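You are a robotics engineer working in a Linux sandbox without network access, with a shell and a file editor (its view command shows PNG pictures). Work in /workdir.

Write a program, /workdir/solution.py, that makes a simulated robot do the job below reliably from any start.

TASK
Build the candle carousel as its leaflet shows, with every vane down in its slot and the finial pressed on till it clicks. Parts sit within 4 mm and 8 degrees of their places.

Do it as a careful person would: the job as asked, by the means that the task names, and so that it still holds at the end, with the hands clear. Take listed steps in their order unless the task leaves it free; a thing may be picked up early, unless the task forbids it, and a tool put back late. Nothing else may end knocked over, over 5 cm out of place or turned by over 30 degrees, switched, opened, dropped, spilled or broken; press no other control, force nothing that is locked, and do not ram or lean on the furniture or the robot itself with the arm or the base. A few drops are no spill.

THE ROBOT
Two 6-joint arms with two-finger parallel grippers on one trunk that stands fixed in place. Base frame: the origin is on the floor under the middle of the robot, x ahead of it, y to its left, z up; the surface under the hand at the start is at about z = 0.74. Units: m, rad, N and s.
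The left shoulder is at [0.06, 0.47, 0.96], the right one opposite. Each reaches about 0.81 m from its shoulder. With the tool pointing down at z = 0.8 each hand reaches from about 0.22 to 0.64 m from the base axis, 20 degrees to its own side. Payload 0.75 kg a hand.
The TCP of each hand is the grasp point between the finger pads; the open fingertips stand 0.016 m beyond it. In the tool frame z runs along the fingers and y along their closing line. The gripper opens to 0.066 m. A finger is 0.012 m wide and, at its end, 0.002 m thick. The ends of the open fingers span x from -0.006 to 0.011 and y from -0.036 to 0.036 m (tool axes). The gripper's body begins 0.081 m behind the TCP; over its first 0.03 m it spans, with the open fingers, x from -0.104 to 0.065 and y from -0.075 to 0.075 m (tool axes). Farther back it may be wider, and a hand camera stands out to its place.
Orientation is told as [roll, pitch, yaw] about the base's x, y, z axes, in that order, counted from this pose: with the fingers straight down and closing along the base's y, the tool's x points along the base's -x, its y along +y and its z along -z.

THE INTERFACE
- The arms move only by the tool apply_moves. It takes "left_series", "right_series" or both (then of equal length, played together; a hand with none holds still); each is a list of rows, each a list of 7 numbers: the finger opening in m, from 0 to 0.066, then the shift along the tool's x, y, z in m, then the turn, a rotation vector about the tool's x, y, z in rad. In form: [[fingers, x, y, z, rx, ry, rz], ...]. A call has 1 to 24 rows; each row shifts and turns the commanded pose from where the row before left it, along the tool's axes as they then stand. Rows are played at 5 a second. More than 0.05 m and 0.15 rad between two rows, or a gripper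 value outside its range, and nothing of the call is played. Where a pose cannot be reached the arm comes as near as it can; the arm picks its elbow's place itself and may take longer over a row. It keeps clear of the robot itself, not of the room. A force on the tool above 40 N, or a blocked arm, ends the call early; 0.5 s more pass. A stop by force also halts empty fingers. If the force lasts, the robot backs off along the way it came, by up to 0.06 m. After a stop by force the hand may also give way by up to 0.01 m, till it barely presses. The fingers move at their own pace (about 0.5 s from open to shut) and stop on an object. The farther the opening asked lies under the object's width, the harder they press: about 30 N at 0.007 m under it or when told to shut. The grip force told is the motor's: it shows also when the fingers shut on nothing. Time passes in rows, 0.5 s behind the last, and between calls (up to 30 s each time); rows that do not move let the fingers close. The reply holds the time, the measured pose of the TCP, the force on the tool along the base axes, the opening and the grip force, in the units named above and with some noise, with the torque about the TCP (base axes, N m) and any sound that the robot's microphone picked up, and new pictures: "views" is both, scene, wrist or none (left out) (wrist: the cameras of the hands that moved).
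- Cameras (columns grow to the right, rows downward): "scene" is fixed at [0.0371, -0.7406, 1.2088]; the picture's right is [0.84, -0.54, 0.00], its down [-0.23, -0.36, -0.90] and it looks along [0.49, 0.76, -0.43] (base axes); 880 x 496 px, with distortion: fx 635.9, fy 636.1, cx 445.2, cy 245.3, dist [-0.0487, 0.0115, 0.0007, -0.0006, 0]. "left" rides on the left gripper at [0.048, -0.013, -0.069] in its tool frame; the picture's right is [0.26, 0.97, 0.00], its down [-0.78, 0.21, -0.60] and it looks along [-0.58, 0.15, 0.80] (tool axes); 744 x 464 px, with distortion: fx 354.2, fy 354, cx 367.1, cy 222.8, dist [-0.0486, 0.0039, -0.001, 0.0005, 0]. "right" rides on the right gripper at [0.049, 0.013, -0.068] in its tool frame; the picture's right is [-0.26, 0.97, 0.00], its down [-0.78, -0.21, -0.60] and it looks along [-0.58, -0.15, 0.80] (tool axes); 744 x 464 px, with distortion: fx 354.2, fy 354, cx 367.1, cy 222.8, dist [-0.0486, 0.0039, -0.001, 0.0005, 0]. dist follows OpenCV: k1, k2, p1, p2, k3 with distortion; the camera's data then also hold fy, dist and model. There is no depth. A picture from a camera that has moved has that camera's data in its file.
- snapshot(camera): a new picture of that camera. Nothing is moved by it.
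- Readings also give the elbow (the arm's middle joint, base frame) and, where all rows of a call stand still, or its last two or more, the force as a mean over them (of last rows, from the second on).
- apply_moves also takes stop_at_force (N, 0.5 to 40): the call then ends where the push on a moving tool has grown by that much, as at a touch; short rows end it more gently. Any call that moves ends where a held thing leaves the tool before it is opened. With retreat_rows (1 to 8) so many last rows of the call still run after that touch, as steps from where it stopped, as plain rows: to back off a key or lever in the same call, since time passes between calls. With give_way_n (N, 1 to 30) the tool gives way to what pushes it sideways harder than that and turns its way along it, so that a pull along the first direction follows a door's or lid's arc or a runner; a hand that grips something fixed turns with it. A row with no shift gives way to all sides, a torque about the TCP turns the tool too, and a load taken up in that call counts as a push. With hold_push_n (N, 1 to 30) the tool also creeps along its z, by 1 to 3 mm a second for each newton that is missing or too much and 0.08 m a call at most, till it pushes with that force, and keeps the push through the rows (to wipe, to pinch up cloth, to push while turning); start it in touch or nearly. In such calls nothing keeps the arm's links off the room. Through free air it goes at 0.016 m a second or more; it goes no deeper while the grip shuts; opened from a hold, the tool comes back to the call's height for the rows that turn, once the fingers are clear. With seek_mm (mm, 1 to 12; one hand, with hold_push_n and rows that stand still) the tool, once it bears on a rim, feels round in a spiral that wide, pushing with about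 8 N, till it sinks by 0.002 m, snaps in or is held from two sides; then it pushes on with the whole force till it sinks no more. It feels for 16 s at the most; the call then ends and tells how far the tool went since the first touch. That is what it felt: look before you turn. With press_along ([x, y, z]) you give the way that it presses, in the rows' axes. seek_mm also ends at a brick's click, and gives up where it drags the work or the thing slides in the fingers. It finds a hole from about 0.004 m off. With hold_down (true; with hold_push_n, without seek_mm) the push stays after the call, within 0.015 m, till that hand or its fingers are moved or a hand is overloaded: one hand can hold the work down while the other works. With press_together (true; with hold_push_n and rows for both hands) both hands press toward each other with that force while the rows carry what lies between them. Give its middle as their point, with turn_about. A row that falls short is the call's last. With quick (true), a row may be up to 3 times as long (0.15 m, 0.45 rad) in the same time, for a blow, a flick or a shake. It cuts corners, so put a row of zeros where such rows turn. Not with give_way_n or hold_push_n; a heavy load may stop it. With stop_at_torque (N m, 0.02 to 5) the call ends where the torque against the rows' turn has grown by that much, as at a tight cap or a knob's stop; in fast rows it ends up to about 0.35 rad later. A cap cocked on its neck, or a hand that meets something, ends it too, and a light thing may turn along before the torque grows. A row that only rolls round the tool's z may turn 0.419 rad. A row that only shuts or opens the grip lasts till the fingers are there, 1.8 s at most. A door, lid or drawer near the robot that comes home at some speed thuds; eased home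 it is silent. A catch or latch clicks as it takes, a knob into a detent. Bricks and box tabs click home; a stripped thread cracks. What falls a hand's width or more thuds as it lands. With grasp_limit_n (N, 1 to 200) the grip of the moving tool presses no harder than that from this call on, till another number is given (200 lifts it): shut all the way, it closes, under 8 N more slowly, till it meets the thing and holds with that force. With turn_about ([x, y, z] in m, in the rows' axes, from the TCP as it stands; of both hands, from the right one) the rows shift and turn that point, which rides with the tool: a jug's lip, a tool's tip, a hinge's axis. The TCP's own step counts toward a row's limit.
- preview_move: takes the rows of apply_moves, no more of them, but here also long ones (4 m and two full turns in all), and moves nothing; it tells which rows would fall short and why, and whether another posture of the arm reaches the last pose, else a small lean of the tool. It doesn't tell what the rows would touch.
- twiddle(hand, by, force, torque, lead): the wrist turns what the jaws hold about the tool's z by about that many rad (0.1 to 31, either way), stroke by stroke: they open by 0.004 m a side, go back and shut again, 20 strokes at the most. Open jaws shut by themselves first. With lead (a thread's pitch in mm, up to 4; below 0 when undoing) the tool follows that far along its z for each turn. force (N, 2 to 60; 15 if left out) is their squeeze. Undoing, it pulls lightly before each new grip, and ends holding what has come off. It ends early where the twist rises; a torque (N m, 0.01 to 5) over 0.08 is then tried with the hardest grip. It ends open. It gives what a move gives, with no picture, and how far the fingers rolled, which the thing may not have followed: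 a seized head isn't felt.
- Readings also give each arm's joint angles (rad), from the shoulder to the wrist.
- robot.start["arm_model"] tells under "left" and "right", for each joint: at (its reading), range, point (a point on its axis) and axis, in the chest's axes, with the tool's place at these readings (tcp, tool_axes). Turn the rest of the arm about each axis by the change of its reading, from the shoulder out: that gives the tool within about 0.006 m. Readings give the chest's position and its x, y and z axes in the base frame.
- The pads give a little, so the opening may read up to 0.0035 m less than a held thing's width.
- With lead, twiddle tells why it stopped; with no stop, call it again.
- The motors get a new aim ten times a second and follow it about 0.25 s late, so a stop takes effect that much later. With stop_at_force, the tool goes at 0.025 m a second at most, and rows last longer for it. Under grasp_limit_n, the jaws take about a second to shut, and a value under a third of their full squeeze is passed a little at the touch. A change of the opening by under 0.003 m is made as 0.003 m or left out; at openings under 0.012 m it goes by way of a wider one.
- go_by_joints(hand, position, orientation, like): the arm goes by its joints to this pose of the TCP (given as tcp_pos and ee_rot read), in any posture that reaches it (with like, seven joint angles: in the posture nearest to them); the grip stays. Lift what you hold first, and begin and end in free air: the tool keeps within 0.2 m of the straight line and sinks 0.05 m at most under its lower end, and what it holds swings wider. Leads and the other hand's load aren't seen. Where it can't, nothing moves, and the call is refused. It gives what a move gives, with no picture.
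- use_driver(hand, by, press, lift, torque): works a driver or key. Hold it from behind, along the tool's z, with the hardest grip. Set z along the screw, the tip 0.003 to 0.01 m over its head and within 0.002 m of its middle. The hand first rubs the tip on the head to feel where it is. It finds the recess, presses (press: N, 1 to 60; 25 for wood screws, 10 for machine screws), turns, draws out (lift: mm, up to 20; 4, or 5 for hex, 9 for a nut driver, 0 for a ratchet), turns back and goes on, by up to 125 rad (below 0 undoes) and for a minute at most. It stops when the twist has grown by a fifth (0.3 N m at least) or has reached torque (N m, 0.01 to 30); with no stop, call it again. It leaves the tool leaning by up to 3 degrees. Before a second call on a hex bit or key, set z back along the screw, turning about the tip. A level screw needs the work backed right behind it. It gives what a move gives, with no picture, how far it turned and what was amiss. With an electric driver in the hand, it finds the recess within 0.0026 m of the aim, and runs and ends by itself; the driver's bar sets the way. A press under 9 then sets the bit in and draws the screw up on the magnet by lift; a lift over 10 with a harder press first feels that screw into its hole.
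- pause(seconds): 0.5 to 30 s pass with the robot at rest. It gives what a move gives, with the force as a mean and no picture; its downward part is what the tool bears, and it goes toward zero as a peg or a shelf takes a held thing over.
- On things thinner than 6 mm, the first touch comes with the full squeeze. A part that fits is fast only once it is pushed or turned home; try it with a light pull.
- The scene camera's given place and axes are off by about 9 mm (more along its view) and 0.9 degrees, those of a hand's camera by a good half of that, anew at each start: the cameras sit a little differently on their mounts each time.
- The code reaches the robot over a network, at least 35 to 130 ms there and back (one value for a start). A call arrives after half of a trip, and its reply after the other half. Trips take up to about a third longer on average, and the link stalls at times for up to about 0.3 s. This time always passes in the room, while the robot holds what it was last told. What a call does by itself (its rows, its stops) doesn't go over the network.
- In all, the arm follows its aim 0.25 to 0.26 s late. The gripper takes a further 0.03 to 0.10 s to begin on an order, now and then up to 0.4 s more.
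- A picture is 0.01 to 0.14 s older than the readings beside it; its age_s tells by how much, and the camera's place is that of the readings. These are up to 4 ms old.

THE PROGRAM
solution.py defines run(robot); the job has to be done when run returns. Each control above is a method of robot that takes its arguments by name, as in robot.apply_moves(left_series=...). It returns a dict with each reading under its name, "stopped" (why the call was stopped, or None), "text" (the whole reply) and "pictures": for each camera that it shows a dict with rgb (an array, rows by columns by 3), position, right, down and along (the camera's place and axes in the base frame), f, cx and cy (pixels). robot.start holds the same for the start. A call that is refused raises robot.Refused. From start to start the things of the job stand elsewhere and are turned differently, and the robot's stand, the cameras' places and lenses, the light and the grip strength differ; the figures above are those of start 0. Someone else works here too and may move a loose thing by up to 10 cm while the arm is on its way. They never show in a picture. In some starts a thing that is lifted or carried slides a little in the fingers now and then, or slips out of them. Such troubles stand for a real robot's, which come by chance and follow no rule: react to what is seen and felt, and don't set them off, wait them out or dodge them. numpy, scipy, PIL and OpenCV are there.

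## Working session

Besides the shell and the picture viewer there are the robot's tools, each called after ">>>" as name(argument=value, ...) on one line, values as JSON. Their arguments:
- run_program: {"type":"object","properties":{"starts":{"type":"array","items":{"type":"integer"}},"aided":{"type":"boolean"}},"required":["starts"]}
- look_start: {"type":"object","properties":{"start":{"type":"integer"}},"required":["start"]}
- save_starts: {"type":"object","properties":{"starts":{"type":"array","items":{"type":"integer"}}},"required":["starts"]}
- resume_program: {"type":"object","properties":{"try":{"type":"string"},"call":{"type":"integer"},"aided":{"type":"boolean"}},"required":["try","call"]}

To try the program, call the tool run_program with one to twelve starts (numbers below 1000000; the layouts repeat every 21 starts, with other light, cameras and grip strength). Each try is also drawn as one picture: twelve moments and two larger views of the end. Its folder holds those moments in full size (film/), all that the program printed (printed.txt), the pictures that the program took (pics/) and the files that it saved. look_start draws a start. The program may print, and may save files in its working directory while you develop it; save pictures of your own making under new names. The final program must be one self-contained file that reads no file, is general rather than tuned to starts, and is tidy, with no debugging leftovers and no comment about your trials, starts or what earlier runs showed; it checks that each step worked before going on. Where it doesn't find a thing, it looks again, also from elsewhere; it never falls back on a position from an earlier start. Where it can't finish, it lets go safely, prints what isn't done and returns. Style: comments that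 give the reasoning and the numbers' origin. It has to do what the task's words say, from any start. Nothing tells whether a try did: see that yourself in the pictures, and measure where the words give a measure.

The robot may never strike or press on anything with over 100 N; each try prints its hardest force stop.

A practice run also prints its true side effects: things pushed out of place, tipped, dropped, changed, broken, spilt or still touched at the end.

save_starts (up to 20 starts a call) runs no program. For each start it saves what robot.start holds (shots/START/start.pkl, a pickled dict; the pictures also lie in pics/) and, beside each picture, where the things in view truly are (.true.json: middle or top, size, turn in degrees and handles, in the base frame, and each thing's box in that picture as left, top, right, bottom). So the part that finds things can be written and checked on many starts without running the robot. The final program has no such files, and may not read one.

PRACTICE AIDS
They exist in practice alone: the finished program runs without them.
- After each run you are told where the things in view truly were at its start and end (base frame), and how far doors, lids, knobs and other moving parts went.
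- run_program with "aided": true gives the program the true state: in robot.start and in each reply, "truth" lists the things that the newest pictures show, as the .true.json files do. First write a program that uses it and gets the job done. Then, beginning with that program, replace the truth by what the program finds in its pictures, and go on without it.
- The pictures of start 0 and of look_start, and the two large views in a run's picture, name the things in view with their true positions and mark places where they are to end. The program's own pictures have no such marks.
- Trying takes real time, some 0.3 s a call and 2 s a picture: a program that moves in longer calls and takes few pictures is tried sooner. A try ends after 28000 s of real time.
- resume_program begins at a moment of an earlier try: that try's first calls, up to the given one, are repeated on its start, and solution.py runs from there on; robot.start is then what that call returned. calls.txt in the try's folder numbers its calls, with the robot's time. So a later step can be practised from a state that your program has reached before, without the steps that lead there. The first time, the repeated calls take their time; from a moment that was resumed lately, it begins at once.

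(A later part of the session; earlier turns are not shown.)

```bash
cd /workdir; ls; wc -l src/*.py
```

```text
build.py
d_0000.pkl
dev
pics
py
resume.txt
runs
shots
solution.py
src
src_ctx9
start0
v
   190 src/10_geom.py
    45 src/15_colour.py
   189 src/20_calib.py
   195 src/30_shape.py
    73 src/35_parts.py
   176 src/50_fit.py
   232 src/55_find.py
    20 src/56_kinds.py
    73 src/57_around.py
   247 src/60_rig.py
   159 src/70_room.py
   111 src/75_grips.py
   174 src/80_plan.py
   271 src/85_watch.py
   176 src/87_hands.py
   383 src/90_job.py
  2714 total
```

```bash
cd /workdir; cat src/90_job.py
```

```text
# ---------------------------------------------------------------------------------------------
# The job
# ---------------------------------------------------------------------------------------------

class Step:
    """A step of the leaflet: parts of one kind go onto seats (poses in their support's frame).
    On their way down they meet the support at the heights `entries` above the seat; a turn
    puts them off there as much as a shift of `lever` times its angle."""

    def __init__(self, name, support, seats, entries, lever=.01):
        self.kind, self.support, self.lever = KINDS[name], support, lever
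        self.seats, self.entries = np.array(seats, float).reshape(-1, 4, 4), np.array(entries) * MM
        self.seats[:, :3, 3] *= MM
        # Before it clicks, the finial stands 2 mm above its seat.
        self.clicks, self.within = name == 'finial', (1 if name == 'finial' else 2.2) * MM

    def nearest(self, seats, T):
        """The seat, turned as the part's symmetry allows, that is nearest to a pose in the support's frame."""
        options = self.kind.alike(seats)
        return options[norm(between(options, T) * (30, 30, 30, 1, 1, 1)).argmin()]


STEPS = [Step('platter', 'base', shift([0, 0, 19]), [23]),
         Step('tree', 'platter', shift(TREE_PLACES), [10.2]),
         Step('post', 'base', shift(POST_PLACES), [16]),
         Step('beam', 'base', shift([0, 0, 141]), [43, 15], .06),
         Step('taper', 'base', shift(CUP_PLACES), [12]),
         Step('hub', 'platter', shift([0, 0, 147]) @ turn(2, 30 * DEG), [18]),
         Step('vane', 'hub', SLOT_PLACES[0::2], [13.1], .015),
         Step('vane', 'hub', SLOT_PLACES[1::2], [13.1], .015),
         Step('finial', 'hub', shift([0, 0, 22]), [8])]


class Mounting:
    """Puts a held part onto a seat, by what both hand cameras show of it and of its support."""

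    def __init__(self, job, step, seat, part):
        self.job, self.rig, self.step, self.seat, self.part, self.hand = job, job.rig, step, seat, part, part.hand
        self.support, self.cameras = job.support(step), [part.hand]

    @property
    def point(self):
        return self.part.T[:3, 3]

    def tool_at(self, height):
        return shift(height * EZ) @ upright(self.support.T @ self.seat) @ inv(self.part.T)

    def off(self):
        return between(self.support.T @ self.seat, self.rig.tool(self.hand) @ self.part.T)

    def look(self, slide=1.5 * MM, swivel=.05, wide=False):
        job, support, views, known = self.job, self.support, self.rig.look(*self.cameras), self.support.T
        others = {support: support_spread(support)}
        job.track(views, self.part, slide, swivel, others=others, wide=wide)
        if not support.kind.fixed and (wide or support.match < .6):
            job.relocate(support, views, self.hand)
            job.track(views, self.part, slide, swivel, others=others)
        if support.match < .45:
            job.place(support, known)
            raise Trouble('the %s is not to be seen clearly' % support.kind.name)
        return self.off()

    def approach(self):
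        """Hold the part over its seat, and bring the other hand's camera to look from the side."""
        job, hand, other, T = self.job, self.hand, OTHER[self.hand], self.tool_at(0)
        job.go_home(other)
        job.go(hand, inverse(hand, self.tool_at(self.step.entries[0] + HOVER)))
        coming = [part[:2] for back in (0, BACK_OFF)
                  for part in arm_parts(hand, inverse(hand, T @ shift(-back * EZ)), job.grip_of(self.part).opening[0])]
        mouth = np.vstack([circle(12, self.step.entries[0] / MM + h, n=8) for h in (0, 10)]) * MM
        eye = (self.rig.tool(hand) @ self.rig.calibration.eyes[hand])[:3, 3]
        for distance in (.15, .15, .2, .26):
            q = job.vantage(other, apply(self.support.T @ self.seat, mouth), distance, [eye], coming)
            if q is not None and job.go(other, q, insist=False):
                self.cameras.append(other)
                break
        self.look(2 * MM, .1, wide=True)
        if norm(between(T, self.tool_at(0)) * (1, 1, 1, .04, .04, .01)) > 6 * MM:
            # It has slid on the way; the hand may have to stand quite otherwise now.
            route = job.route(self.step, self.support.T @ self.seat, job.solids([self.part]))
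            grips, (T,) = route.mounting(hand, job.grip_of(self.part))
            if grips.cost[0] >= NEVER or norm(between(T, self.tool_at(0))[3:]) > .05:
                raise Trouble('the %s has slid in the fingers' % self.part.kind.name)

    def line_up(self, entry):
        """Hold the part 5 mm above an entry, on the shoulder's arc through it; False if it stays off."""
        rig, hand = self.rig, self.hand
        for _ in range(3):
            arc = rig.arc(hand, self.point)
            goal = shift(5 * MM * arc / arc[2]) @ self.tool_at(entry - .5 * MM)
            if norm(between(rig.tool(hand), goal)[:3]) > 7 * MM:
                rig.straight(hand, shift(2 * MM * EZ) @ goal, 4 * MM)
            if rig.settle(hand, goal, self.point, .5 * MM, 8, .25, self.step.lever) > 2 * MM:
                return False
            before = self.off()
            if norm((self.look(.7 * MM, .02) - before)[:2]) < .4 * MM:
                break
        return True

    def enter(self, entry):
        """Line the part up and let it down into an entry, till that works."""
        rig, hand = self.rig, self.hand
        for _ in range(3 * len(self.cameras)):
            if self.line_up(entry):
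                rig.sink(hand, self.point, self.off()[2] - entry + 6 * MM, learn=False)
            off = self.look()
            if off[2] < entry - 2.5 * MM and norm(off[:2]) < 3 * MM:
                return
            rig.sink(hand, self.point, min(off[2] - entry - 5 * MM, -3 * MM), learn=False)
        raise Trouble('the %s does not go on' % self.part.kind.name)

    def lower(self):
        """Take the part down to its seat, and press lightly if it stays above it."""
        self.rig.straight(self.hand, self.tool_at(-1.5 * MM), 2.5 * MM, learn=False)
        for extra in (4, 9, 16, 0):
            gap = self.look()[2]
            if gap < 1.2 * MM or not extra:
                break
            self.rig.sink(self.hand, self.point, gap + extra * MM, learn=False)
        # A taper that is well in its cup slides down the rest by itself.
        if gap > (7 if self.part.shape is TAPER else 3) * MM:
            raise Trouble('the %s does not go down' % self.part.kind.name)

    def press_home(self, snaps):
        """Press the part on, a little harder each time, till it is heard to snap. The shaft would give
        way to any side, so the hand keeps over the place where it stood before."""
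        rig, hand, seat = self.rig, self.hand, upright(self.support.T @ self.seat)
        for force in (2, 5, 8, 12, 16, 21, 26, 31):
            off = self.off()
            if rig.snaps > snaps or norm(off[:2]) > 2.5 * MM or off[2] > self.step.entries[0] or norm(off[3:5]) > .2:
                break
            rig.press(hand, shift(off[2] * EZ) @ seat @ inv(self.part.T), self.point, force)
            self.look()
        rig.press(hand, rig.tool(hand), self.point, 0)
        if rig.snaps == snaps and self.off()[2] > self.step.within:
            raise Trouble('the %s does not click' % self.part.kind.name)

    def run(self):
        job, rig, hand, part, support = self.job, self.rig, self.hand, self.part, self.support
        self.approach()
        untouched, snaps = support.T, rig.snaps
        try:
            for entry in self.step.entries:
                self.enter(entry)
            self.press_home(snaps) if self.step.clicks else self.lower()
        except Trouble:
            # What has snapped on is let go where it is; a pull would lift the hub with it.
            if rig.snaps == snaps:
                if job.holds(hand):
                    rise = self.step.entries[0] + HOVER - self.off()[2]
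                    rig.straight(hand, shift(rise * EZ) @ rig.tool(hand), 3 * MM, learn=False)
                raise
        finally:
            # The tower rights itself once nothing pushes it; only its spin stays.
            job.place(support, pose(swing(support.T[:3, 2], untouched[:3, 2]) @ support.T[:3, :3], untouched[:3, 3]))
        opening = job.grip_of(part).opening[0]
        part.T, part.hand = support.T @ self.seat, None
        job.let_go(hand, opening)
        if not job.confirm(self.step, part, rig.look(*self.cameras), hand):
            job.forget(part)
            raise Trouble('the %s does not sit in its place' % part.kind.name)


class Job(Hands):
    """Works through the leaflet."""

    MOST_TROUBLES = 30

    def __init__(self, robot):
        super().__init__(robot)
        self.shunned, self.trying, self.rest, self.setbacks, self.fetches = [], None, np.eye(4), 0, 6

    def support(self, step):
        return self.all_of(step.support)[0]

    def route(self, step, seats, solids):
        return Route(self.arms, step.kind, solids, seats, step.entries[0], self.shunned, self.mat[0][0, 3] - self.mat[1] - .02)

    def free_seats(self, step):
        taken = [body.T[:3, 3] for body in self.all_of(step.kind.name) if body in self.mounted]
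        return step.seats[[all(norm(T[:3, 3] - p) > 8 * MM for p in taken) for T in self.support(step).T @ step.seats]]

    def due(self):
        return next((step for step in STEPS if len(self.free_seats(step))), None)

    def seat_order(self, step):
        """The free seats; first those that would lose most by waiting until the others are taken."""
        seats, support, now, losses = self.free_seats(step), self.support(step), self.solids(), []
        for k, seat in enumerate(support.T @ seats if len(seats) > 1 else ()):
            later = Solids(now.placed + [(step.kind.shape, T) for T in support.T @ np.delete(seats, k, 0)])
            a, b = (sum(min(holding(solids, arm, GRIPS[step.kind.name], step.kind.alike(seat), step.entries[0] + HOVER)[0].cost.min(), 5)
                        for arm in self.arms.values()) for solids in (now, later))
            losses.append(b - a + seat[0, 3])
        return seats[np.argsort(losses or [0])[::-1], None]

    def choose(self, step, seats, zones):
        """The loose part that is easiest to take to a seat, with its hand, grip and tool pose; or None."""
        plans = []
        for skewed in (False, True):
            for part in self.loose(step.kind.name):
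                route = self.route(step, self.support(step).T @ seats, self.solids([part], zones=zones))
                cost, hand, chain, _ = route.plan({hand: route.picks(hand, part, skewed) for hand in HANDS})
                plans.append((cost, part, hand, chain, route))
                if cost < 1.5:
                    break
            if min(plan[0] for plan in plans) < 7:
                break
        cost, part, hand, chain, route = min(plans, key=lambda plan: plan[0])
        if cost < NEVER:
            return part, hand, chain[0], route.tool_for(hand, chain[0], part)

    def in_danger(self):
        """A loose part that the growing carousel would make hard to get at, and how to take it now; or None."""
        def best_pick(solids):
            route = self.route(step, seats, solids)
            for skewed in (False, True):
                hand, grip = min(((hand, route.picks(hand, part, skewed).best(1)) for hand in HANDS),
                                 key=lambda option: option[1].cost.min(initial=NEVER))
                if (cost := grip.cost.min(initial=NEVER)) < 4:
                    break
            return cost, cost < NEVER and (part, hand, grip, route.tool_for(hand, grip, part))

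        built, gone, poses = [], [], {'base': self.base.T}
        for step in STEPS:
            seats = poses[step.support] @ step.seats
            built, poses[step.kind.name] = built + [(step.kind.shape, T) for T in seats], seats[0]
            for part in self.loose(step.kind.name):
                later = best_pick(Solids(self.solids(gone + [part]).placed + built[:-1]))[0]
                if later >= 4 and (now := best_pick(self.solids([part])))[0] < later - 1.5:
                    return now[1]
            gone += self.loose(step.kind.name) * (step.kind.name != 'vane')

    def fetch_early(self):
        """Move such a part to a handier place."""
        choice = self.in_danger()
        self.fetches = self.fetches - 1 if choice else 0
        if choice:
            self.take(choice)
            self.put_down(choice[0])

    def take(self, choice):
        self.trying = choice[3]
        if not self.pick(*choice):
            self.trying = None
            raise Trouble('the %s has shifted' % choice[0].kind.name)

    def confirm(self, step, part, views, hand):
        """Count a part as mounted if the views show it on a free seat, well within the task's limits."""
        support, seats = self.support(step), self.free_seats(step)
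        T = inv(support.T) @ part.T
        self.measure(views, {support: support_spread(support)}, hand, 10)
        if not support.kind.fixed and support.match < .75:
            self.relocate(support, views, hand)
        part.T = support.T @ T
        for spread in (2.5 * MM, 1.5 * MM):
            self.measure(views, {part: part.kind.spread(spread), support: support_spread(support)}, hand, 10)
        T = inv(support.T) @ part.T
        off = between(step.nearest(seats, T), T)
        if part.match > .55 and norm(off[:2]) < 3 * MM and off[2] < step.within and norm(off[3:5]) < 6 * DEG:
            self.mounted[part] = support
        if part.shape is HUB:
            # Any slot may count as the first. The one that faces away from the robot is hard to get
            # at between two vanes, so it is made one of the first three.
            part.T = max(part.kind.alike(part.T), key=lambda T: T[:3, 0] @ (1, -.18, 0))
        return part in self.mounted

    def find_again(self, step):
        """Look for what was lost or never found; what was lost over its seat may well sit in it."""
        views, count = [], len(self.things) + max(len(self.lost), 1)
        for T in self.support(step).T @ self.free_seats(step):
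            if step.kind.name in self.missing() and any(
                    norm(body.middle - apply(T, step.kind.shape.middle)) < .05 for body in self.lost):
                self.look_round(apply(T, step.kind.marks), views)
                part = refine(views, step.kind, [T], self.things)
                if part.match > .66:
                    self.things.append(part)
                    self.confirm(step, part, views, views[-1].hand)
        self.search(views, count)
        if len(self.free_seats(step)) and not self.loose(step.kind.name):
            raise Trouble('no %s is to be found' % step.kind.name)

    def bring(self, step):
        """Take one part to one of the step's free seats, or as far as it can be taken for now."""
        part, order = self.load('left') or self.load('right'), self.seat_order(step)
        if part and (part.kind is not step.kind or self.setbacks > 3):
            # A part that keeps giving trouble in the hand gets a fresh start from the mat.
            self.setbacks = 0
            return self.put_down(part)
        if not part:
            self.setbacks = 0
            if self.lost or not self.loose(step.kind.name):
                return self.find_again(step)
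            if self.fetches:
                return self.fetch_early()
            # Only a part that cannot be had otherwise is fetched through the zones.
            k, choice = next(((k, choice) for count in (None, 4, 0) for k, seats in enumerate(order)
                              if (choice := self.choose(step, seats, self.zones[:count]))), (0, None))
            if not choice:
                self.look_closer(self.loose(step.kind.name))
                raise Trouble('no %s can be taken to its place' % step.kind.name)
            part, order = choice[0], order[k:]
            self.take(choice)
        for seats in order:
            for _ in range(4):
                route, held = self.route(step, self.support(step).T @ seats, self.solids([part])), self.grip_of(part)
                cost, hand, chain, T = route.plan({part.hand: held})
                if cost >= NEVER:
                    break
                if len(chain) == 1:
                    self.trying = route.mounting(hand, held)[1][0]
                    seat = step.nearest(seats, inv(self.support(step).T) @ self.trying @ part.T)
                    return Mounting(self, step, seat, part).run()
                self.hand_over(part, T, *chain[:2])
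        self.put_down(part)
        raise Trouble('the %s could not be taken to its place in that grip' % step.kind.name)

    def recover(self, trouble):
        """Take note of what went wrong, so that the next try is another one."""
        print('Trying again, since %s.' % trouble)
        if self.trying is not None:
            self.shunned.append(self.trying)
        for hand in HANDS:
            if self.load(hand) and not self.holds(hand):
                self.forget(self.load(hand))
        part = self.load('left') or self.load('right')
        self.setbacks = self.setbacks + 1 + (part.match < .45) if part else 0

    def inspect(self):
        """Look at the finished carousel from several sides; what isn't seen in its place is looked for anew."""
        parts, views = [body for body in self.mounted if body.kind.name in ('tree', 'taper', 'vane', 'finial')], []
        self.look_round(np.array([body.middle for body in parts]), views, 3)
        for name in ('platter', 'hub'):
            support, = self.all_of(name)
            near = best_views(views, apply(support.T, support.kind.marks), 4)
            if near:
                self.measure(near, {support: 2 * support_spread(support)}, near[0].hand, 12)
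                self.relocate(support, near, near[0].hand)
        for part in parts:
            others = [body for body in self.things if body is not part]
            seen, near = Body(part.shape, part.T), best_views(views, apply(part.T, part.kind.marks), 4, others)
            if near:
                fit(near, {seen: part.kind.spread(2 * MM)}, others, 8)
            if seen.points > 100 and seen.match < .4:
                self.forget(part)

    def build(self):
        """Do what is due till all is done and has been inspected."""
        troubles, inspected = 0, False
        while (step := self.due()) or not inspected:
            self.trying = None
            try:
                if step:
                    self.bring(step)
                else:
                    inspected = True
                    self.inspect()
            except Trouble as trouble:
                troubles += 1
                if troubles > self.MOST_TROUBLES:
                    raise
                self.recover(trouble)

    def finish(self):
        """Put down what is still held, take the hands away and tell what is left to do."""
        for hand in HANDS:
            with suppress(Trouble):
                if self.load(hand) and self.holds(hand):
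                    self.put_down(self.load(hand))
            with suppress(Trouble):
                self.go_home(hand)
        done = [body.kind.name for body in self.mounted]
        left = [name for name in dict.fromkeys(step.kind.name for step in STEPS) if done.count(name) < KINDS[name].count]
        print('Not done: %s.' % ', '.join(left) if left else 'The carousel is built.')


def run(robot):
    job = Job(robot)
    try:
        job.survey()
        job.build()
    except Trouble as trouble:
        print('Giving up, since %s.' % trouble)
    job.finish()
```

```bash
cd /workdir; cat src/87_hands.py
```

```text
# ---------------------------------------------------------------------------------------------
# Taking, passing and putting down parts
# ---------------------------------------------------------------------------------------------

def in_hand(body, slide, swivel):
    """How far a held part may be off: the pads centre and align it, but it may slide and swivel."""
    return carried_over(np.array([slide, .6 * MM, slide, .06, swivel, .04]), inv(body.T) @ shift(PADS))


# Slides (m) and swivels (rad) between the pads that are too large for one fit to follow.
SLIDES = shift(PADS) @ twist([np.eye(6)[k] * size * sign for k, size in ((0, .005), (2, .005), (4, .16))
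                              for sign in (1, -1, 2, -2)]) @ shift(-PADS)


class Hands(Watch):
    """What the hands do with a part, each time with a check that it worked."""

    def holds(self, hand):
        return self.arms[hand].stance.opening > .4 * MM

    def grip_of(self, part):
        # The pads give by about 1.2 mm.
        return Grips.of(inv(part.T), self.arms[part.hand].stance.opening + 1.2 * MM)

    def grasp(self, hand, part, grip, goal):
        """Line the open fingers up before a part, slide them over it and shut them."""
        rig, before = self.rig, goal @ shift(-BACK_OFF * EZ)
        if norm(between(rig.tool(hand), before)[:2]) > 2 * MM:
            rig.settle(hand, before, PADS, 1.5 * MM, 3)
        rig.straight(hand, goal, 4 * MM)
        there = rig.settle(hand, goal, PADS, .8 * MM, 5) < 3 * MM
        reached = rig.tool(hand)
        # The pads give by up to 3.5 mm; a wider reading means that they sit on something else.
        if not (there and -3.5 * MM < rig.fingers(hand, 0) - grip.width[0] < 1.7 * MM and self.holds(hand)):
            self.let_go(hand, max(grip.opening[0], self.arms[hand].stance.opening + 6 * MM * there))
            raise Trouble('the fingers did not get the %s' % part.kind.name)
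        return reached

    def let_go(self, hand, opening):
        self.rig.fingers(hand, opening)
        self.rig.straight(hand, self.rig.tool(hand) @ shift(-BACK_OFF * EZ), 5 * MM, learn=False)

    def track(self, views, part, slide, swivel, hand=None, others=None, wide=False):
        """Measure how a part lies in its hand, along with other bodies; gives the fitted poses."""
        hand, before, expected = hand or part.hand, part.match, Body(part.shape, part.T)

        def measured(reach=10):
            return self.measure(views, {part: in_hand(part, slide, swivel), **(others or {})}, hand, reach)

        if not self.holds(part.hand):
            raise Trouble('the %s has slipped out' % part.kind.name)
        poses = measured()
        for attempt in range(5 * (wide or part.match < .85 * before)):
            if attempt and part.match > .82:
                break
            # First come slides from the best pose so far, then random poses round the expected one.
            moves = DICE.multivariate_normal(np.zeros(6), in_hand(expected, 3 * MM, .1), 10)
            trials = [Body(part.shape, T, part.hand) for T in (expected.T @ twist(moves) if attempt % 2 else SLIDES @ part.T)]
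            for trial in trials:
                fit(views, {trial: in_hand(trial, 2 * MM, .08)}, [body for body in self.things if body is not part],
                    16 if attempt else 6, self.arms[hand].stance)
            best = max(trials, key=lambda trial: trial.evidence)
            # A few points more or less prove nothing; one camera alone often sees only a few.
            if best.evidence > part.evidence + 10:
                part.T = best.T
                poses = measured(16 if attempt else 10)
        if part.match < .45:
            raise Trouble('the %s does not lie in the hand as expected' % part.kind.name)
        return poses

    def lift(self, hand, part, grip):
        """Lift a part off its place. One that has jammed in its rack is let go, or the whole mat would come along."""
        rig, low = self.rig, self.rig.tool(hand)
        rig.straight(hand, shift(LIFT * EZ) @ low, 5 * MM, learn=False)
        # A free lift ends less than 4 mm short, or else with less than 10 N.
        if rig.tool(hand)[2, 3] < low[2, 3] + LIFT - 4 * MM and rig.reply[hand + '_ft_force'][2] < -10:
            rig.straight(hand, low, 5 * MM, learn=False)
            self.release(part, grip.opening[0])
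            raise Trouble('the %s is stuck' % part.kind.name)

    def release(self, part, opening):
        """Let go of a part that is not mounted; where it comes to rest has to be looked for."""
        hand = part.hand
        part.T, part.hand = self.rig.tool(hand) @ part.T, None
        self.forget(part)
        self.let_go(hand, opening)

    def pick(self, part, hand, grip, T):
        """Take a loose part in a grip, with the tool at about T; False if it lies too far from there."""
        rig, arm, planned = self.rig, self.arms[hand], part.T
        self.go_home(OTHER[hand])
        rig.fingers(hand, grip.opening[0])
        # It looks from some way off first, in case the part has been moved, and again from near.
        stops = inverse(hand, shift(np.outer((.05, .025, 0), EZ)) @ T @ shift(-np.outer((2, 1.6, 1), BACK_OFF * EZ)))
        fit_for_use = ((awkwardness(arm, stops) < NEVER) & (abs(stops - stops[2]).max(1) < 1)
                       & (self.solids().least_gap(arm_parts(hand, stops, grip.opening[0])) > 12 * MM))
        views = []
        for q in [*stops[:2][fit_for_use[:2]][:1], stops[2]]:
            self.go(hand, q)
            views += rig.look(hand)
            spread = part.kind.spread(2.5 * MM)
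            spread[3:5] = np.minimum(spread[3:5], .02 if part.T[2, 2] > .9999 else 1)
            self.measure(views, {part: spread}, hand, 12)
            self.measure(views[-1:], {part: spread / 8}, hand, 4)
            if part.points > 30 and part.match < .55:
                self.forget(part)
                raise Trouble('the %s is not where it was' % part.kind.name)
        goal = part.T @ inv(planned) @ T
        if norm(between(T, goal) * (1, 1, 1, .03, .03, .03)) > 8 * MM:
            return False
        try:
            reached = self.grasp(hand, part, grip, goal)
        except Trouble:
            self.forget(part)
            raise
        part.T, part.hand, self.rest = inv(grip.G[0]) @ grip.open_at[0] @ inv(reached) @ part.T, hand, part.T
        self.lift(hand, part, grip)
        self.track(rig.look(hand), part, 2 * MM, .12, wide=True)
        return True

    def check_grips(self, part, taken):
        if pair_costs(self.grip_of(part), taken)[0] >= NEVER:
            raise Trouble('the %s has slid in the fingers' % part.kind.name)

    def hand_over(self, part, T, held, taken):
        """Pass a part from the grip `held`, with that hand's tool at T, into the grip `taken`."""
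        rig, giver, taker = self.rig, part.hand, OTHER[part.hand]
        self.go_home(taker)
        self.go(giver, inverse(giver, T))
        # The two cameras will see the part along the fingers; a look from the side tells its depth.
        there, wider, views = rig.tool(giver) @ part.T, taken.widened(6 * MM), []
        eyes = [(T @ rig.calibration.eyes[hand])[:3, 3] for hand, T in ((giver, rig.tool(giver)), (taker, there @ taken.G[0]))]
        rig.fingers(taker, OPEN)
        q = self.vantage(taker, apply(there, part.kind.marks), .15, eyes)
        if q is not None and self.go(taker, q, insist=False):
            views = rig.look(taker)
            self.track(views + rig.look(giver), part, 1.5 * MM, .06, taker, wide=True)
            self.check_grips(part, taken)
        taken = wider if pair_costs(held, wider)[0] < pair_costs(held, taken)[0] + .5 else taken
        rig.fingers(taker, taken.opening[0])
        self.go(taker, inverse(taker, rig.tool(giver) @ part.T @ taken.G[0] @ shift(-BACK_OFF * EZ)))
        for view in views:
            view.stances = view.stances | {giver: self.arms[giver].stance}
        poses = self.track(views + rig.look(*HANDS), part, 1 * MM, .04, taker, wide=True)
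        self.check_grips(part, taken)
        there = poses[self.arms[giver].stance] @ part.T
        part.T, part.hand = inv(self.grasp(taker, part, taken, there @ taken.G[0])) @ there, taker
        self.let_go(giver, held.opening[0])
        self.track(rig.look(*HANDS), part, 2 * MM, .12, wide=True)

    def put_down(self, part):
        """Set a held part down on a free and handy place of the mat: upright, as it lay, or else anyhow."""
        rig, hand, held, (mat, deep, wide), n = self.rig, part.hand, self.grip_of(part), self.mat, 1500
        self.go_home(OTHER[hand])
        others, solids = Solids((body.shape, body.T) for body in self.things if not body.hand), self.solids([part])
        pointing_down = tool_turn(0, DICE.uniform(.2, 1, n), DICE.uniform(-np.pi, np.pi, n)) @ part.T
        # A vane cannot stand on its tab.
        for drop, turned_so in itertools.product((0, 7 * MM), [np.eye(4), self.rest, pointing_down][part.shape is VANE:]):
            places = apply(mat, DICE.uniform(-1, 1, (n, 3)) * (deep - .05, wide - .05, 0))
            T = shift(places) @ pose(turn(2, DICE.uniform(-np.pi, np.pi, n)) @ turned_so, np.zeros(3)) @ shift(-part.shape.middle)
            T[:, 2, 3] += mat[2, 3] - apply(T, part.shape.corners)[..., 2].min(1)
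            # The arms work best 0.33 to 0.55 m from a shoulder, well away from the carousel and from other parts.
            reach = np.min([norm((places - shoulder)[:, :2]) for shoulder in SHOULDER.values()], 0)
            gaps = others.gap(part.shape, T, .04)
            costs = np.maximum(abs(reach - .44) - .11, 0) + np.maximum(.2 - norm(places - self.base.T[:3, 3]), 0) - 3 * gaps
            free = (gaps > .012) & (solids.gap(part.shape, shift(.012 * EZ) @ T) > 8 * MM)
            # Should the fingers stick out below it, the part has to drop the last few millimetres.
            T = shift(drop * EZ) @ T[free][np.argsort(costs[free])]
            for some in np.split(T, (25, 100))[:2]:
                if len(some):
                    grips, (tool,) = holding(solids, self.arms[hand], held, part.kind.alike(some), LIFT)
                    if grips.cost[0] < NEVER:
                        self.go(hand, inverse(hand, shift(LIFT * EZ) @ tool))
                        rig.straight(hand, shift(-2 * MM * EZ) @ tool, 3 * MM, learn=False)
                        return self.release(part, held.opening[0])
        raise Trouble('there is no place to put the %s down' % part.kind.name)
```

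```bash
cd /workdir; cat src/85_watch.py
```

```text
# ---------------------------------------------------------------------------------------------
# Keeping track of the room
# ---------------------------------------------------------------------------------------------

# Postures of the left arm that show the table from many sides with every joint at varied angles,
# which the calibration needs; the hand stays 0.2 m above the table. The right arm mirrors them.
SURVEY = np.array([
    [-.92, -.09, 1.85, .46, 1.55, 1.01], [.3, .07, 1.84, -.74, 1.56, .5], [-.29, .08, 1.67, .13, 1.08, 2.19],
    [-.41, .46, 1.01, -.18, 1.57, 2.26], [-.8, .47, 1.21, .7, 1.21, 2.07], [-.78, .31, 1.3, -.08, 1.36, 2.62],
    [.09, .09, 1.82, -.76, 1.06, -1.62], [-.81, -.49, 2.4, .64, .59, -2.2], [-.9, .09, 1.66, .05, .87, -1.07]])
# In these orders the arms are never in each other's way.
SURVEYS = {'left': SURVEY, 'right': SURVEY[[0, 8, 4, 7, 6, 2, 5, 3, 1]] * (-1, 1, 1, -1, 1, -1)}
# The part of the table that the arms can work on, a little above its top.
GROUND = np.stack(grid(np.linspace(.2, .78, 20), np.linspace(-.52, .52, 35), [TABLE + .02]), -1)


def upright(T):
    return pose(swing(T[:3, 2], EZ) @ T[:3, :3], T[:3, 3])


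def lay_to_rest(body):
    """Put right what pictures leave open: no part stands on its tip, and what nearly stands, stands."""
    name, up = body.kind.name, body.T[2, 2]
    if name == 'beam' and abs(body.T[2, 0]) > .8:
        return
    if name == 'beam':
        body.T = body.T @ turned(5, 1, 180 * (up < 0))[0]
    elif up < -.9 and not body.kind.fold:
        body.T = body.T @ body.kind.likes[1]
    if body.T[2, 2] > np.cos((20 if name == 'beam' and abs(body.T[2, 1]) < .03 else 9) * DEG) and name != 'vane':
        middle = shift(body.shape.middle)
        body.T = upright(body.T @ middle) @ inv(middle)


def support_spread(support):
    """The base stays put; platter and hub spin freely and rock a little on their pins."""
    rock, spin = (.008, .01) if support.kind.fixed else (.015, .08)
    return np.array([1.5 * MM, 1.5 * MM, 1.5 * MM, rock, rock, spin])


class Watch:
    """The rig, and what it knows of the things around it."""

    def __init__(self, robot):
        self.rig, self.things, self.around, self.zones = Rig(robot), [], [], []
        self.arms, self.mounted, self.lost, self.base, self.mat = self.rig.arms, {}, [], None, None

    def load(self, hand):
        return next((body for body in self.things if body.hand == hand), None)

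    def all_of(self, name):
        return [body for body in self.things if body.kind.name == name]

    def loose(self, name):
        return [body for body in self.all_of(name) if body not in self.mounted]

    def solids(self, without=(), arms=(), zones=None):
        """Everything that stands in the room, the zones, and the given arms with what they hold."""
        placed = [(body.shape, body.pose(self.rig.stances))
                  for body in self.things + self.lost + self.around + (self.zones if zones is None else zones)
                  if body not in without and body.hand in (None, *arms)]
        for hand in arms:
            placed += [part[:2] for part in arm_parts(hand, self.rig.joints(hand), self.arms[hand].stance.opening)]
        return Solids(placed)

    def go(self, hand, goal, insist=True, zones=()):
        """Take an arm to a posture, round whatever is in its way; tells whether there was a way."""
        start, arm = self.rig.joints(hand), self.arms[hand]
        if travel(start, goal) < 3 * MM:
            return True
        # It keeps out of all zones but those in which it begins or ends.
        ends = arm_parts(hand, np.array([start, goal]), arm.stance.opening, self.load(hand))
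        zones = [zone for zone in [*self.zones, *zones] if Solids([(zone.shape, zone.T)]).least_gap(ends).min() > 0]
        for caution in (1, .6, .35, .15) if insist else (1,):
            way = find_way(arm, start, goal, self.solids((), [OTHER[hand]], zones), arm.stance.opening, self.load(hand), caution)
            if way:
                with suppress(*[Trouble] * (not insist)):
                    self.rig.follow({hand: paced(start, *way)})
                    return True
        if insist:
            raise Trouble('there is no clear way for the %s arm' % hand)
        return False

    def rise_above(self, hand, zone):
        """Take an arm out of a zone upwards, with as little of a move to the side as may be."""
        arm, T, n = self.arms[hand], self.rig.tool(hand), 400
        back = DICE.random((n, 1)) ** 2 * unit(SHOULDER[hand] - T[:3, 3]) * (.15, .15, 0)
        ways = np.vstack([np.zeros(3), back + DICE.uniform(0, .25, (n, 1)) * EZ])
        q = inverse(hand, shift(ways) @ T)
        gaps = self.solids((), [OTHER[hand]], [zone]).least_gap(arm_parts(hand, q, arm.stance.opening, self.load(hand)))
        costs = awkwardness(arm, q) + 5 * travel(q, q[0]) + 20 * norm(ways[:, :2]) + NEVER * (gaps < ROOMY)
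        if gaps[0] < ROOMY and costs.min() < NEVER:
            self.go(hand, q[costs.argmin()], insist=False)

    def go_home(self, hand):
        if travel(self.rig.joints(hand), HOME[hand]) > .03:
            self.go(hand, HOME[hand])

    def vantage(self, hand, P, distance, seen_from=(), coming=()):
        """A posture from which a hand's camera sees most of the points P, from a new side; it
        leaves room for the shapes that are `coming`. None if there is no such posture."""
        arm, n, point = self.arms[hand], 6000, P.mean(0)
        azimuth, rise = DICE.uniform(-np.pi, np.pi, n), DICE.uniform(15, 80, n) * DEG
        far = distance * DICE.uniform(.9, 1.9, n)
        # The points are put a little above the picture's middle, clear of the camera's own fingers.
        eyes = (shift(point) @ turn(2, azimuth) @ turn(1, rise + np.pi / 2) @ shift(-np.outer(far, EZ))
                @ turn(2, DICE.uniform(-np.pi, np.pi, n)) @ turn(0, -.15))
        q = inverse(hand, eyes @ inv(self.rig.calibration.eyes[hand]))
        costs = awkwardness(arm, q) + 2 * far / distance + .7 * travel(q, self.rig.joints(hand))
        for eye in seen_from:
            apart = angle_between(eyes[:, :3, 3] - point, eye - point)
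            costs += 4 * (1 - np.sin(apart)) ** 2 / len(seen_from) ** .5
        solids = Solids(self.solids(arms=[OTHER[hand]]).placed + list(coming))
        order = np.argsort(costs)[:min(250, (costs < NEVER).sum())]
        order = order[solids.least_gap(arm_parts(hand, q[order], arm.stance.opening, self.load(hand))) >= ROOMY][:30]
        screens = [(shape, T, 0.) for shape, T in solids.placed[:len(solids.placed) - len(coming)]]
        for k in order:
            costs[k] += 6 * (1 - unhidden(P, eyes[k, :3, 3], screens).mean())
        return q[order[costs[order].argmin()]] if len(order) else None

    def survey(self):
        """Look round with both arms, calibrate them and find the kit."""
        rig = self.rig
        views = [rig.view(hand, rig.robot.start['pictures'][hand]) for hand in HANDS]
        for k in range(len(SURVEY) + 1):
            ends = {hand: (rig.joints(hand), np.vstack([SURVEYS[hand], HOME[hand]])[k]) for hand in HANDS}
            count = int(max(max(travel(a, b) / .033, abs(b - a).sum() / .12) for a, b in ends.values())) + 4
            along = .5 - .5 * np.cos(np.linspace(0, np.pi, count + 1)[1:, None])
            rig.follow({hand: a + (b - a) * along for hand, (a, b) in ends.items()})
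            views += rig.look(*HANDS * (k < len(SURVEY)))
        rig.calibration.adjust(views, feature_tracks(views))
        rig.note(rig.reply)
        self.detect(views, GROUND, .62)
        if not self.all_of('base'):
            raise Trouble('the base is not to be seen')
        self.base = self.all_of('base')[0]
        self.base.T = pose(turn(2, wrap(heading(self.base.T[:3, 0]), np.pi)), self.base.T[:3, 3])
        self.mounted[self.base], self.mat = None, find_mat(views, self.base)
        self.around, self.zones = surroundings(*self.mat, rig.calibration.cloud)
        self.search(views, sum(kind.count for kind in KINDS.values()))
        # The posts come on pegs, which stay behind.
        self.around += [block((-.005, .005), (-.005, .005), (0, .016), post.T) for post in self.all_of('post') if post.T[2, 2] > .99]

    def missing(self):
        return [name for name, kind in KINDS.items() if len(self.all_of(name)) < kind.count]

    def detect(self, views, P, least):
        """Add what is missing of the kit, as far as the views show it over the points P."""
        volume = Volume(views, (*P.min(0)[:2] - .03, TABLE - .009), (*P.max(0)[:2] + .03, .9),
                        [body for body in self.things if body.hand is None], self.mat)
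        for name in self.missing():
            kind, standing = KINDS[name], [body for body in self.things if body.hand is None]
            tapers = np.array([body.T[:3, 3] for body in self.loose('taper')])
            if name == 'taper rack' and len(tapers) == 4 and self.all_of('base'):
                # It is much hidden, but lies along the tapers that stand in it.
                along = np.linalg.svd(tapers - tapers.mean(0))[2][0]
                T = pose(turn(2, heading(along) + np.pi / 2), np.r_[tapers.mean(0)[:2], self.all_of('base')[0].T[2, 3]])
                found = [refine(views, kind, [T], standing, 2 * MM)]
                volume.explain(found[0])
            else:
                found = find(volume, views, kind, kind.count - len(self.all_of(name)), standing, least)
            for body in found:
                lay_to_rest(body)
            self.things += found

    def forget(self, body):
        """A part is not where it was thought to be. Till it is found, the arms keep clear of that place."""
        self.lost.append(Body(body.shape, body.pose(self.rig.stances)))
        self.things.remove(body)
        self.mounted.pop(body, None)
        for rider in [rider for rider, support in self.mounted.items() if support is body]:
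            self.forget(rider)

    def look_round(self, P, views, times=3):
        """Add to the views till they show nearly all of the points P so many times, from near."""
        def shown(view):
            eye = view.T[:3, 3]
            screens = view.grippers() + [(body.shape, body.pose(view.stances), 0.) for body in self.things if not body.hand]
            return view.contains(view.project(P), 20) & (norm(P - eye) < .38) & unhidden(P, eye, screens)

        # What is missing may stand anywhere; the arms keep above it.
        tops = [max(KINDS[name].shape.corners[:, 2].max(), .07) for name in self.missing() if not KINDS[name].fixed]
        unseen = [block((-1, 1), (-1, 1), (-.02, max(tops) + 5 * MM), self.mat[0])] if tops else []
        for hand, zone in itertools.product(HANDS, unseen):
            self.rise_above(hand, zone)
        near, lack = norm(P[:, None] - P) < .1, np.full(len(P), float(times)) - sum(map(shown, views))
        while (need := near @ np.maximum(lack, 0)).max() > .3 * near.sum(1).max():
            patch = near[need.argmax()]
            middle = P[patch].mean(0)
            eyes = [view.T[:3, 3] for view in best_views(views, P[patch], times)]
            # What no camera gets to see is given up after a few tries.
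            lack[patch] -= .5
            for hand in sorted(HANDS, key=lambda hand: norm(SHOULDER[hand] - middle) + .3 * bool(self.load(hand))):
                q = self.vantage(hand, P[patch], .19, eyes, [(zone.shape, zone.T) for zone in unseen])
                if q is not None and self.go(hand, q, False, unseen):
                    views += self.rig.look(hand)
                    lack -= shown(views[-1]) * np.where(patch, .5, 1)
                    break

    def search(self, views, count):
        """Look till so many things are known: where some were lost, then farther and farther round."""
        for radius, times, least in ((.13, 4, .7), (.26, 3, .68), (99, 0, .7), (99, 4, .58)):
            away = norm(GROUND[:, None, :2] - np.reshape([body.middle[:2] for body in self.lost], (-1, 2))).min(1, initial=9)
            P = GROUND[away < radius]
            if len(P) and len(self.things) < count and self.missing():
                self.look_round(P, views, times)
                self.recheck(views)
                self.detect(views, GROUND[away < radius + .06], least)
        self.lost = []

    def look_closer(self, parts):
        views = []
        for part in parts:
            self.look_round(apply(part.T, part.kind.marks), views)
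        self.recheck(views)

    def recheck(self, views):
        """Put right the loose parts that the views show, and forget those that are not there."""
        for body in [body for body in self.things if not (body in self.mounted or body.hand or body.kind.fixed)]:
            seen = refine(views, body.kind, [body.T], [other for other in self.things if other is not body], 2.5 * MM)
            if seen.points > 80 and seen.match > .62:
                body.T = seen.T
                lay_to_rest(body)
            elif seen.points > 120 and seen.match < .45:
                self.forget(body)

    def measure(self, views, spreads, hand, reach=8):
        """Fit bodies for the use of one arm as it stands; what is mounted on them moves along."""
        before = {body: body.T for body in spreads}
        # The platter spins freely, and its trees show better than it does how far it has turned.
        riders = [(tree, body) for tree, body in self.mounted.items()
                  if tree.kind.name == 'tree' and body in spreads and tree not in spreads]
        poses = fit(views, spreads, self.things, reach, self.arms[hand].stance, riders)
        for body, T in before.items():
            if not body.kind.fold:
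                # A round part's turn about its axis means nothing, and must not make a hand turn.
                body.T = pose(swing(T[:3, 2], body.T[:3, 2]) @ T[:3, :3], body.T[:3, 3])
            self.move_riders(body, body.T @ inv(T), spreads)
        return poses

    def relocate(self, support, views, hand):
        """Find the platter or the hub again when it may have spun farther than one fit follows."""
        riders = [rider for rider, below in self.mounted.items() if below is support and rider.kind.name != 'hub']
        others, start = [body for body in self.things if body not in riders], support.T

        def fitted(angle):
            self.place(support, start @ turn(2, angle))
            self.measure(views, {support: 2 * support_spread(support)}, hand, 12)
            return np.mean([body.merit for body in [support] + riders * (support.kind.name == 'platter')]), support.T

        def shown(T):
            vanes = [Body(rider.shape, T @ inv(support.T) @ rider.T) for rider in riders]
            fit(views, {vane: KINDS['vane'].spread(1 * MM) for vane in vanes}, others, 6, self.arms[hand].stance)
            share = sum(vane.match * vane.points for vane in vanes) / (sum(vane.points for vane in vanes) + 80)
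            return share - .04 * norm(between(start, T)[3:])

        if support.match < .75:
            self.place(support, max(map(fitted, np.arange(0, 360 / support.kind.fold, 15) * DEG), key=lambda fit: fit[0])[1])
        # The hub's six sides look alike; the vanes in it tell them apart.
        if support.kind.name == 'hub' and riders:
            self.place(support, max(support.T @ support.kind.turns, key=shown))

    def place(self, body, T):
        self.move_riders(body, T @ inv(body.T))
        body.T = T

    def move_riders(self, body, move, but=()):
        for rider, support in self.mounted.items():
            if support is body and rider not in but:
                rider.T = move @ rider.T
                self.move_riders(rider, move, but)
```

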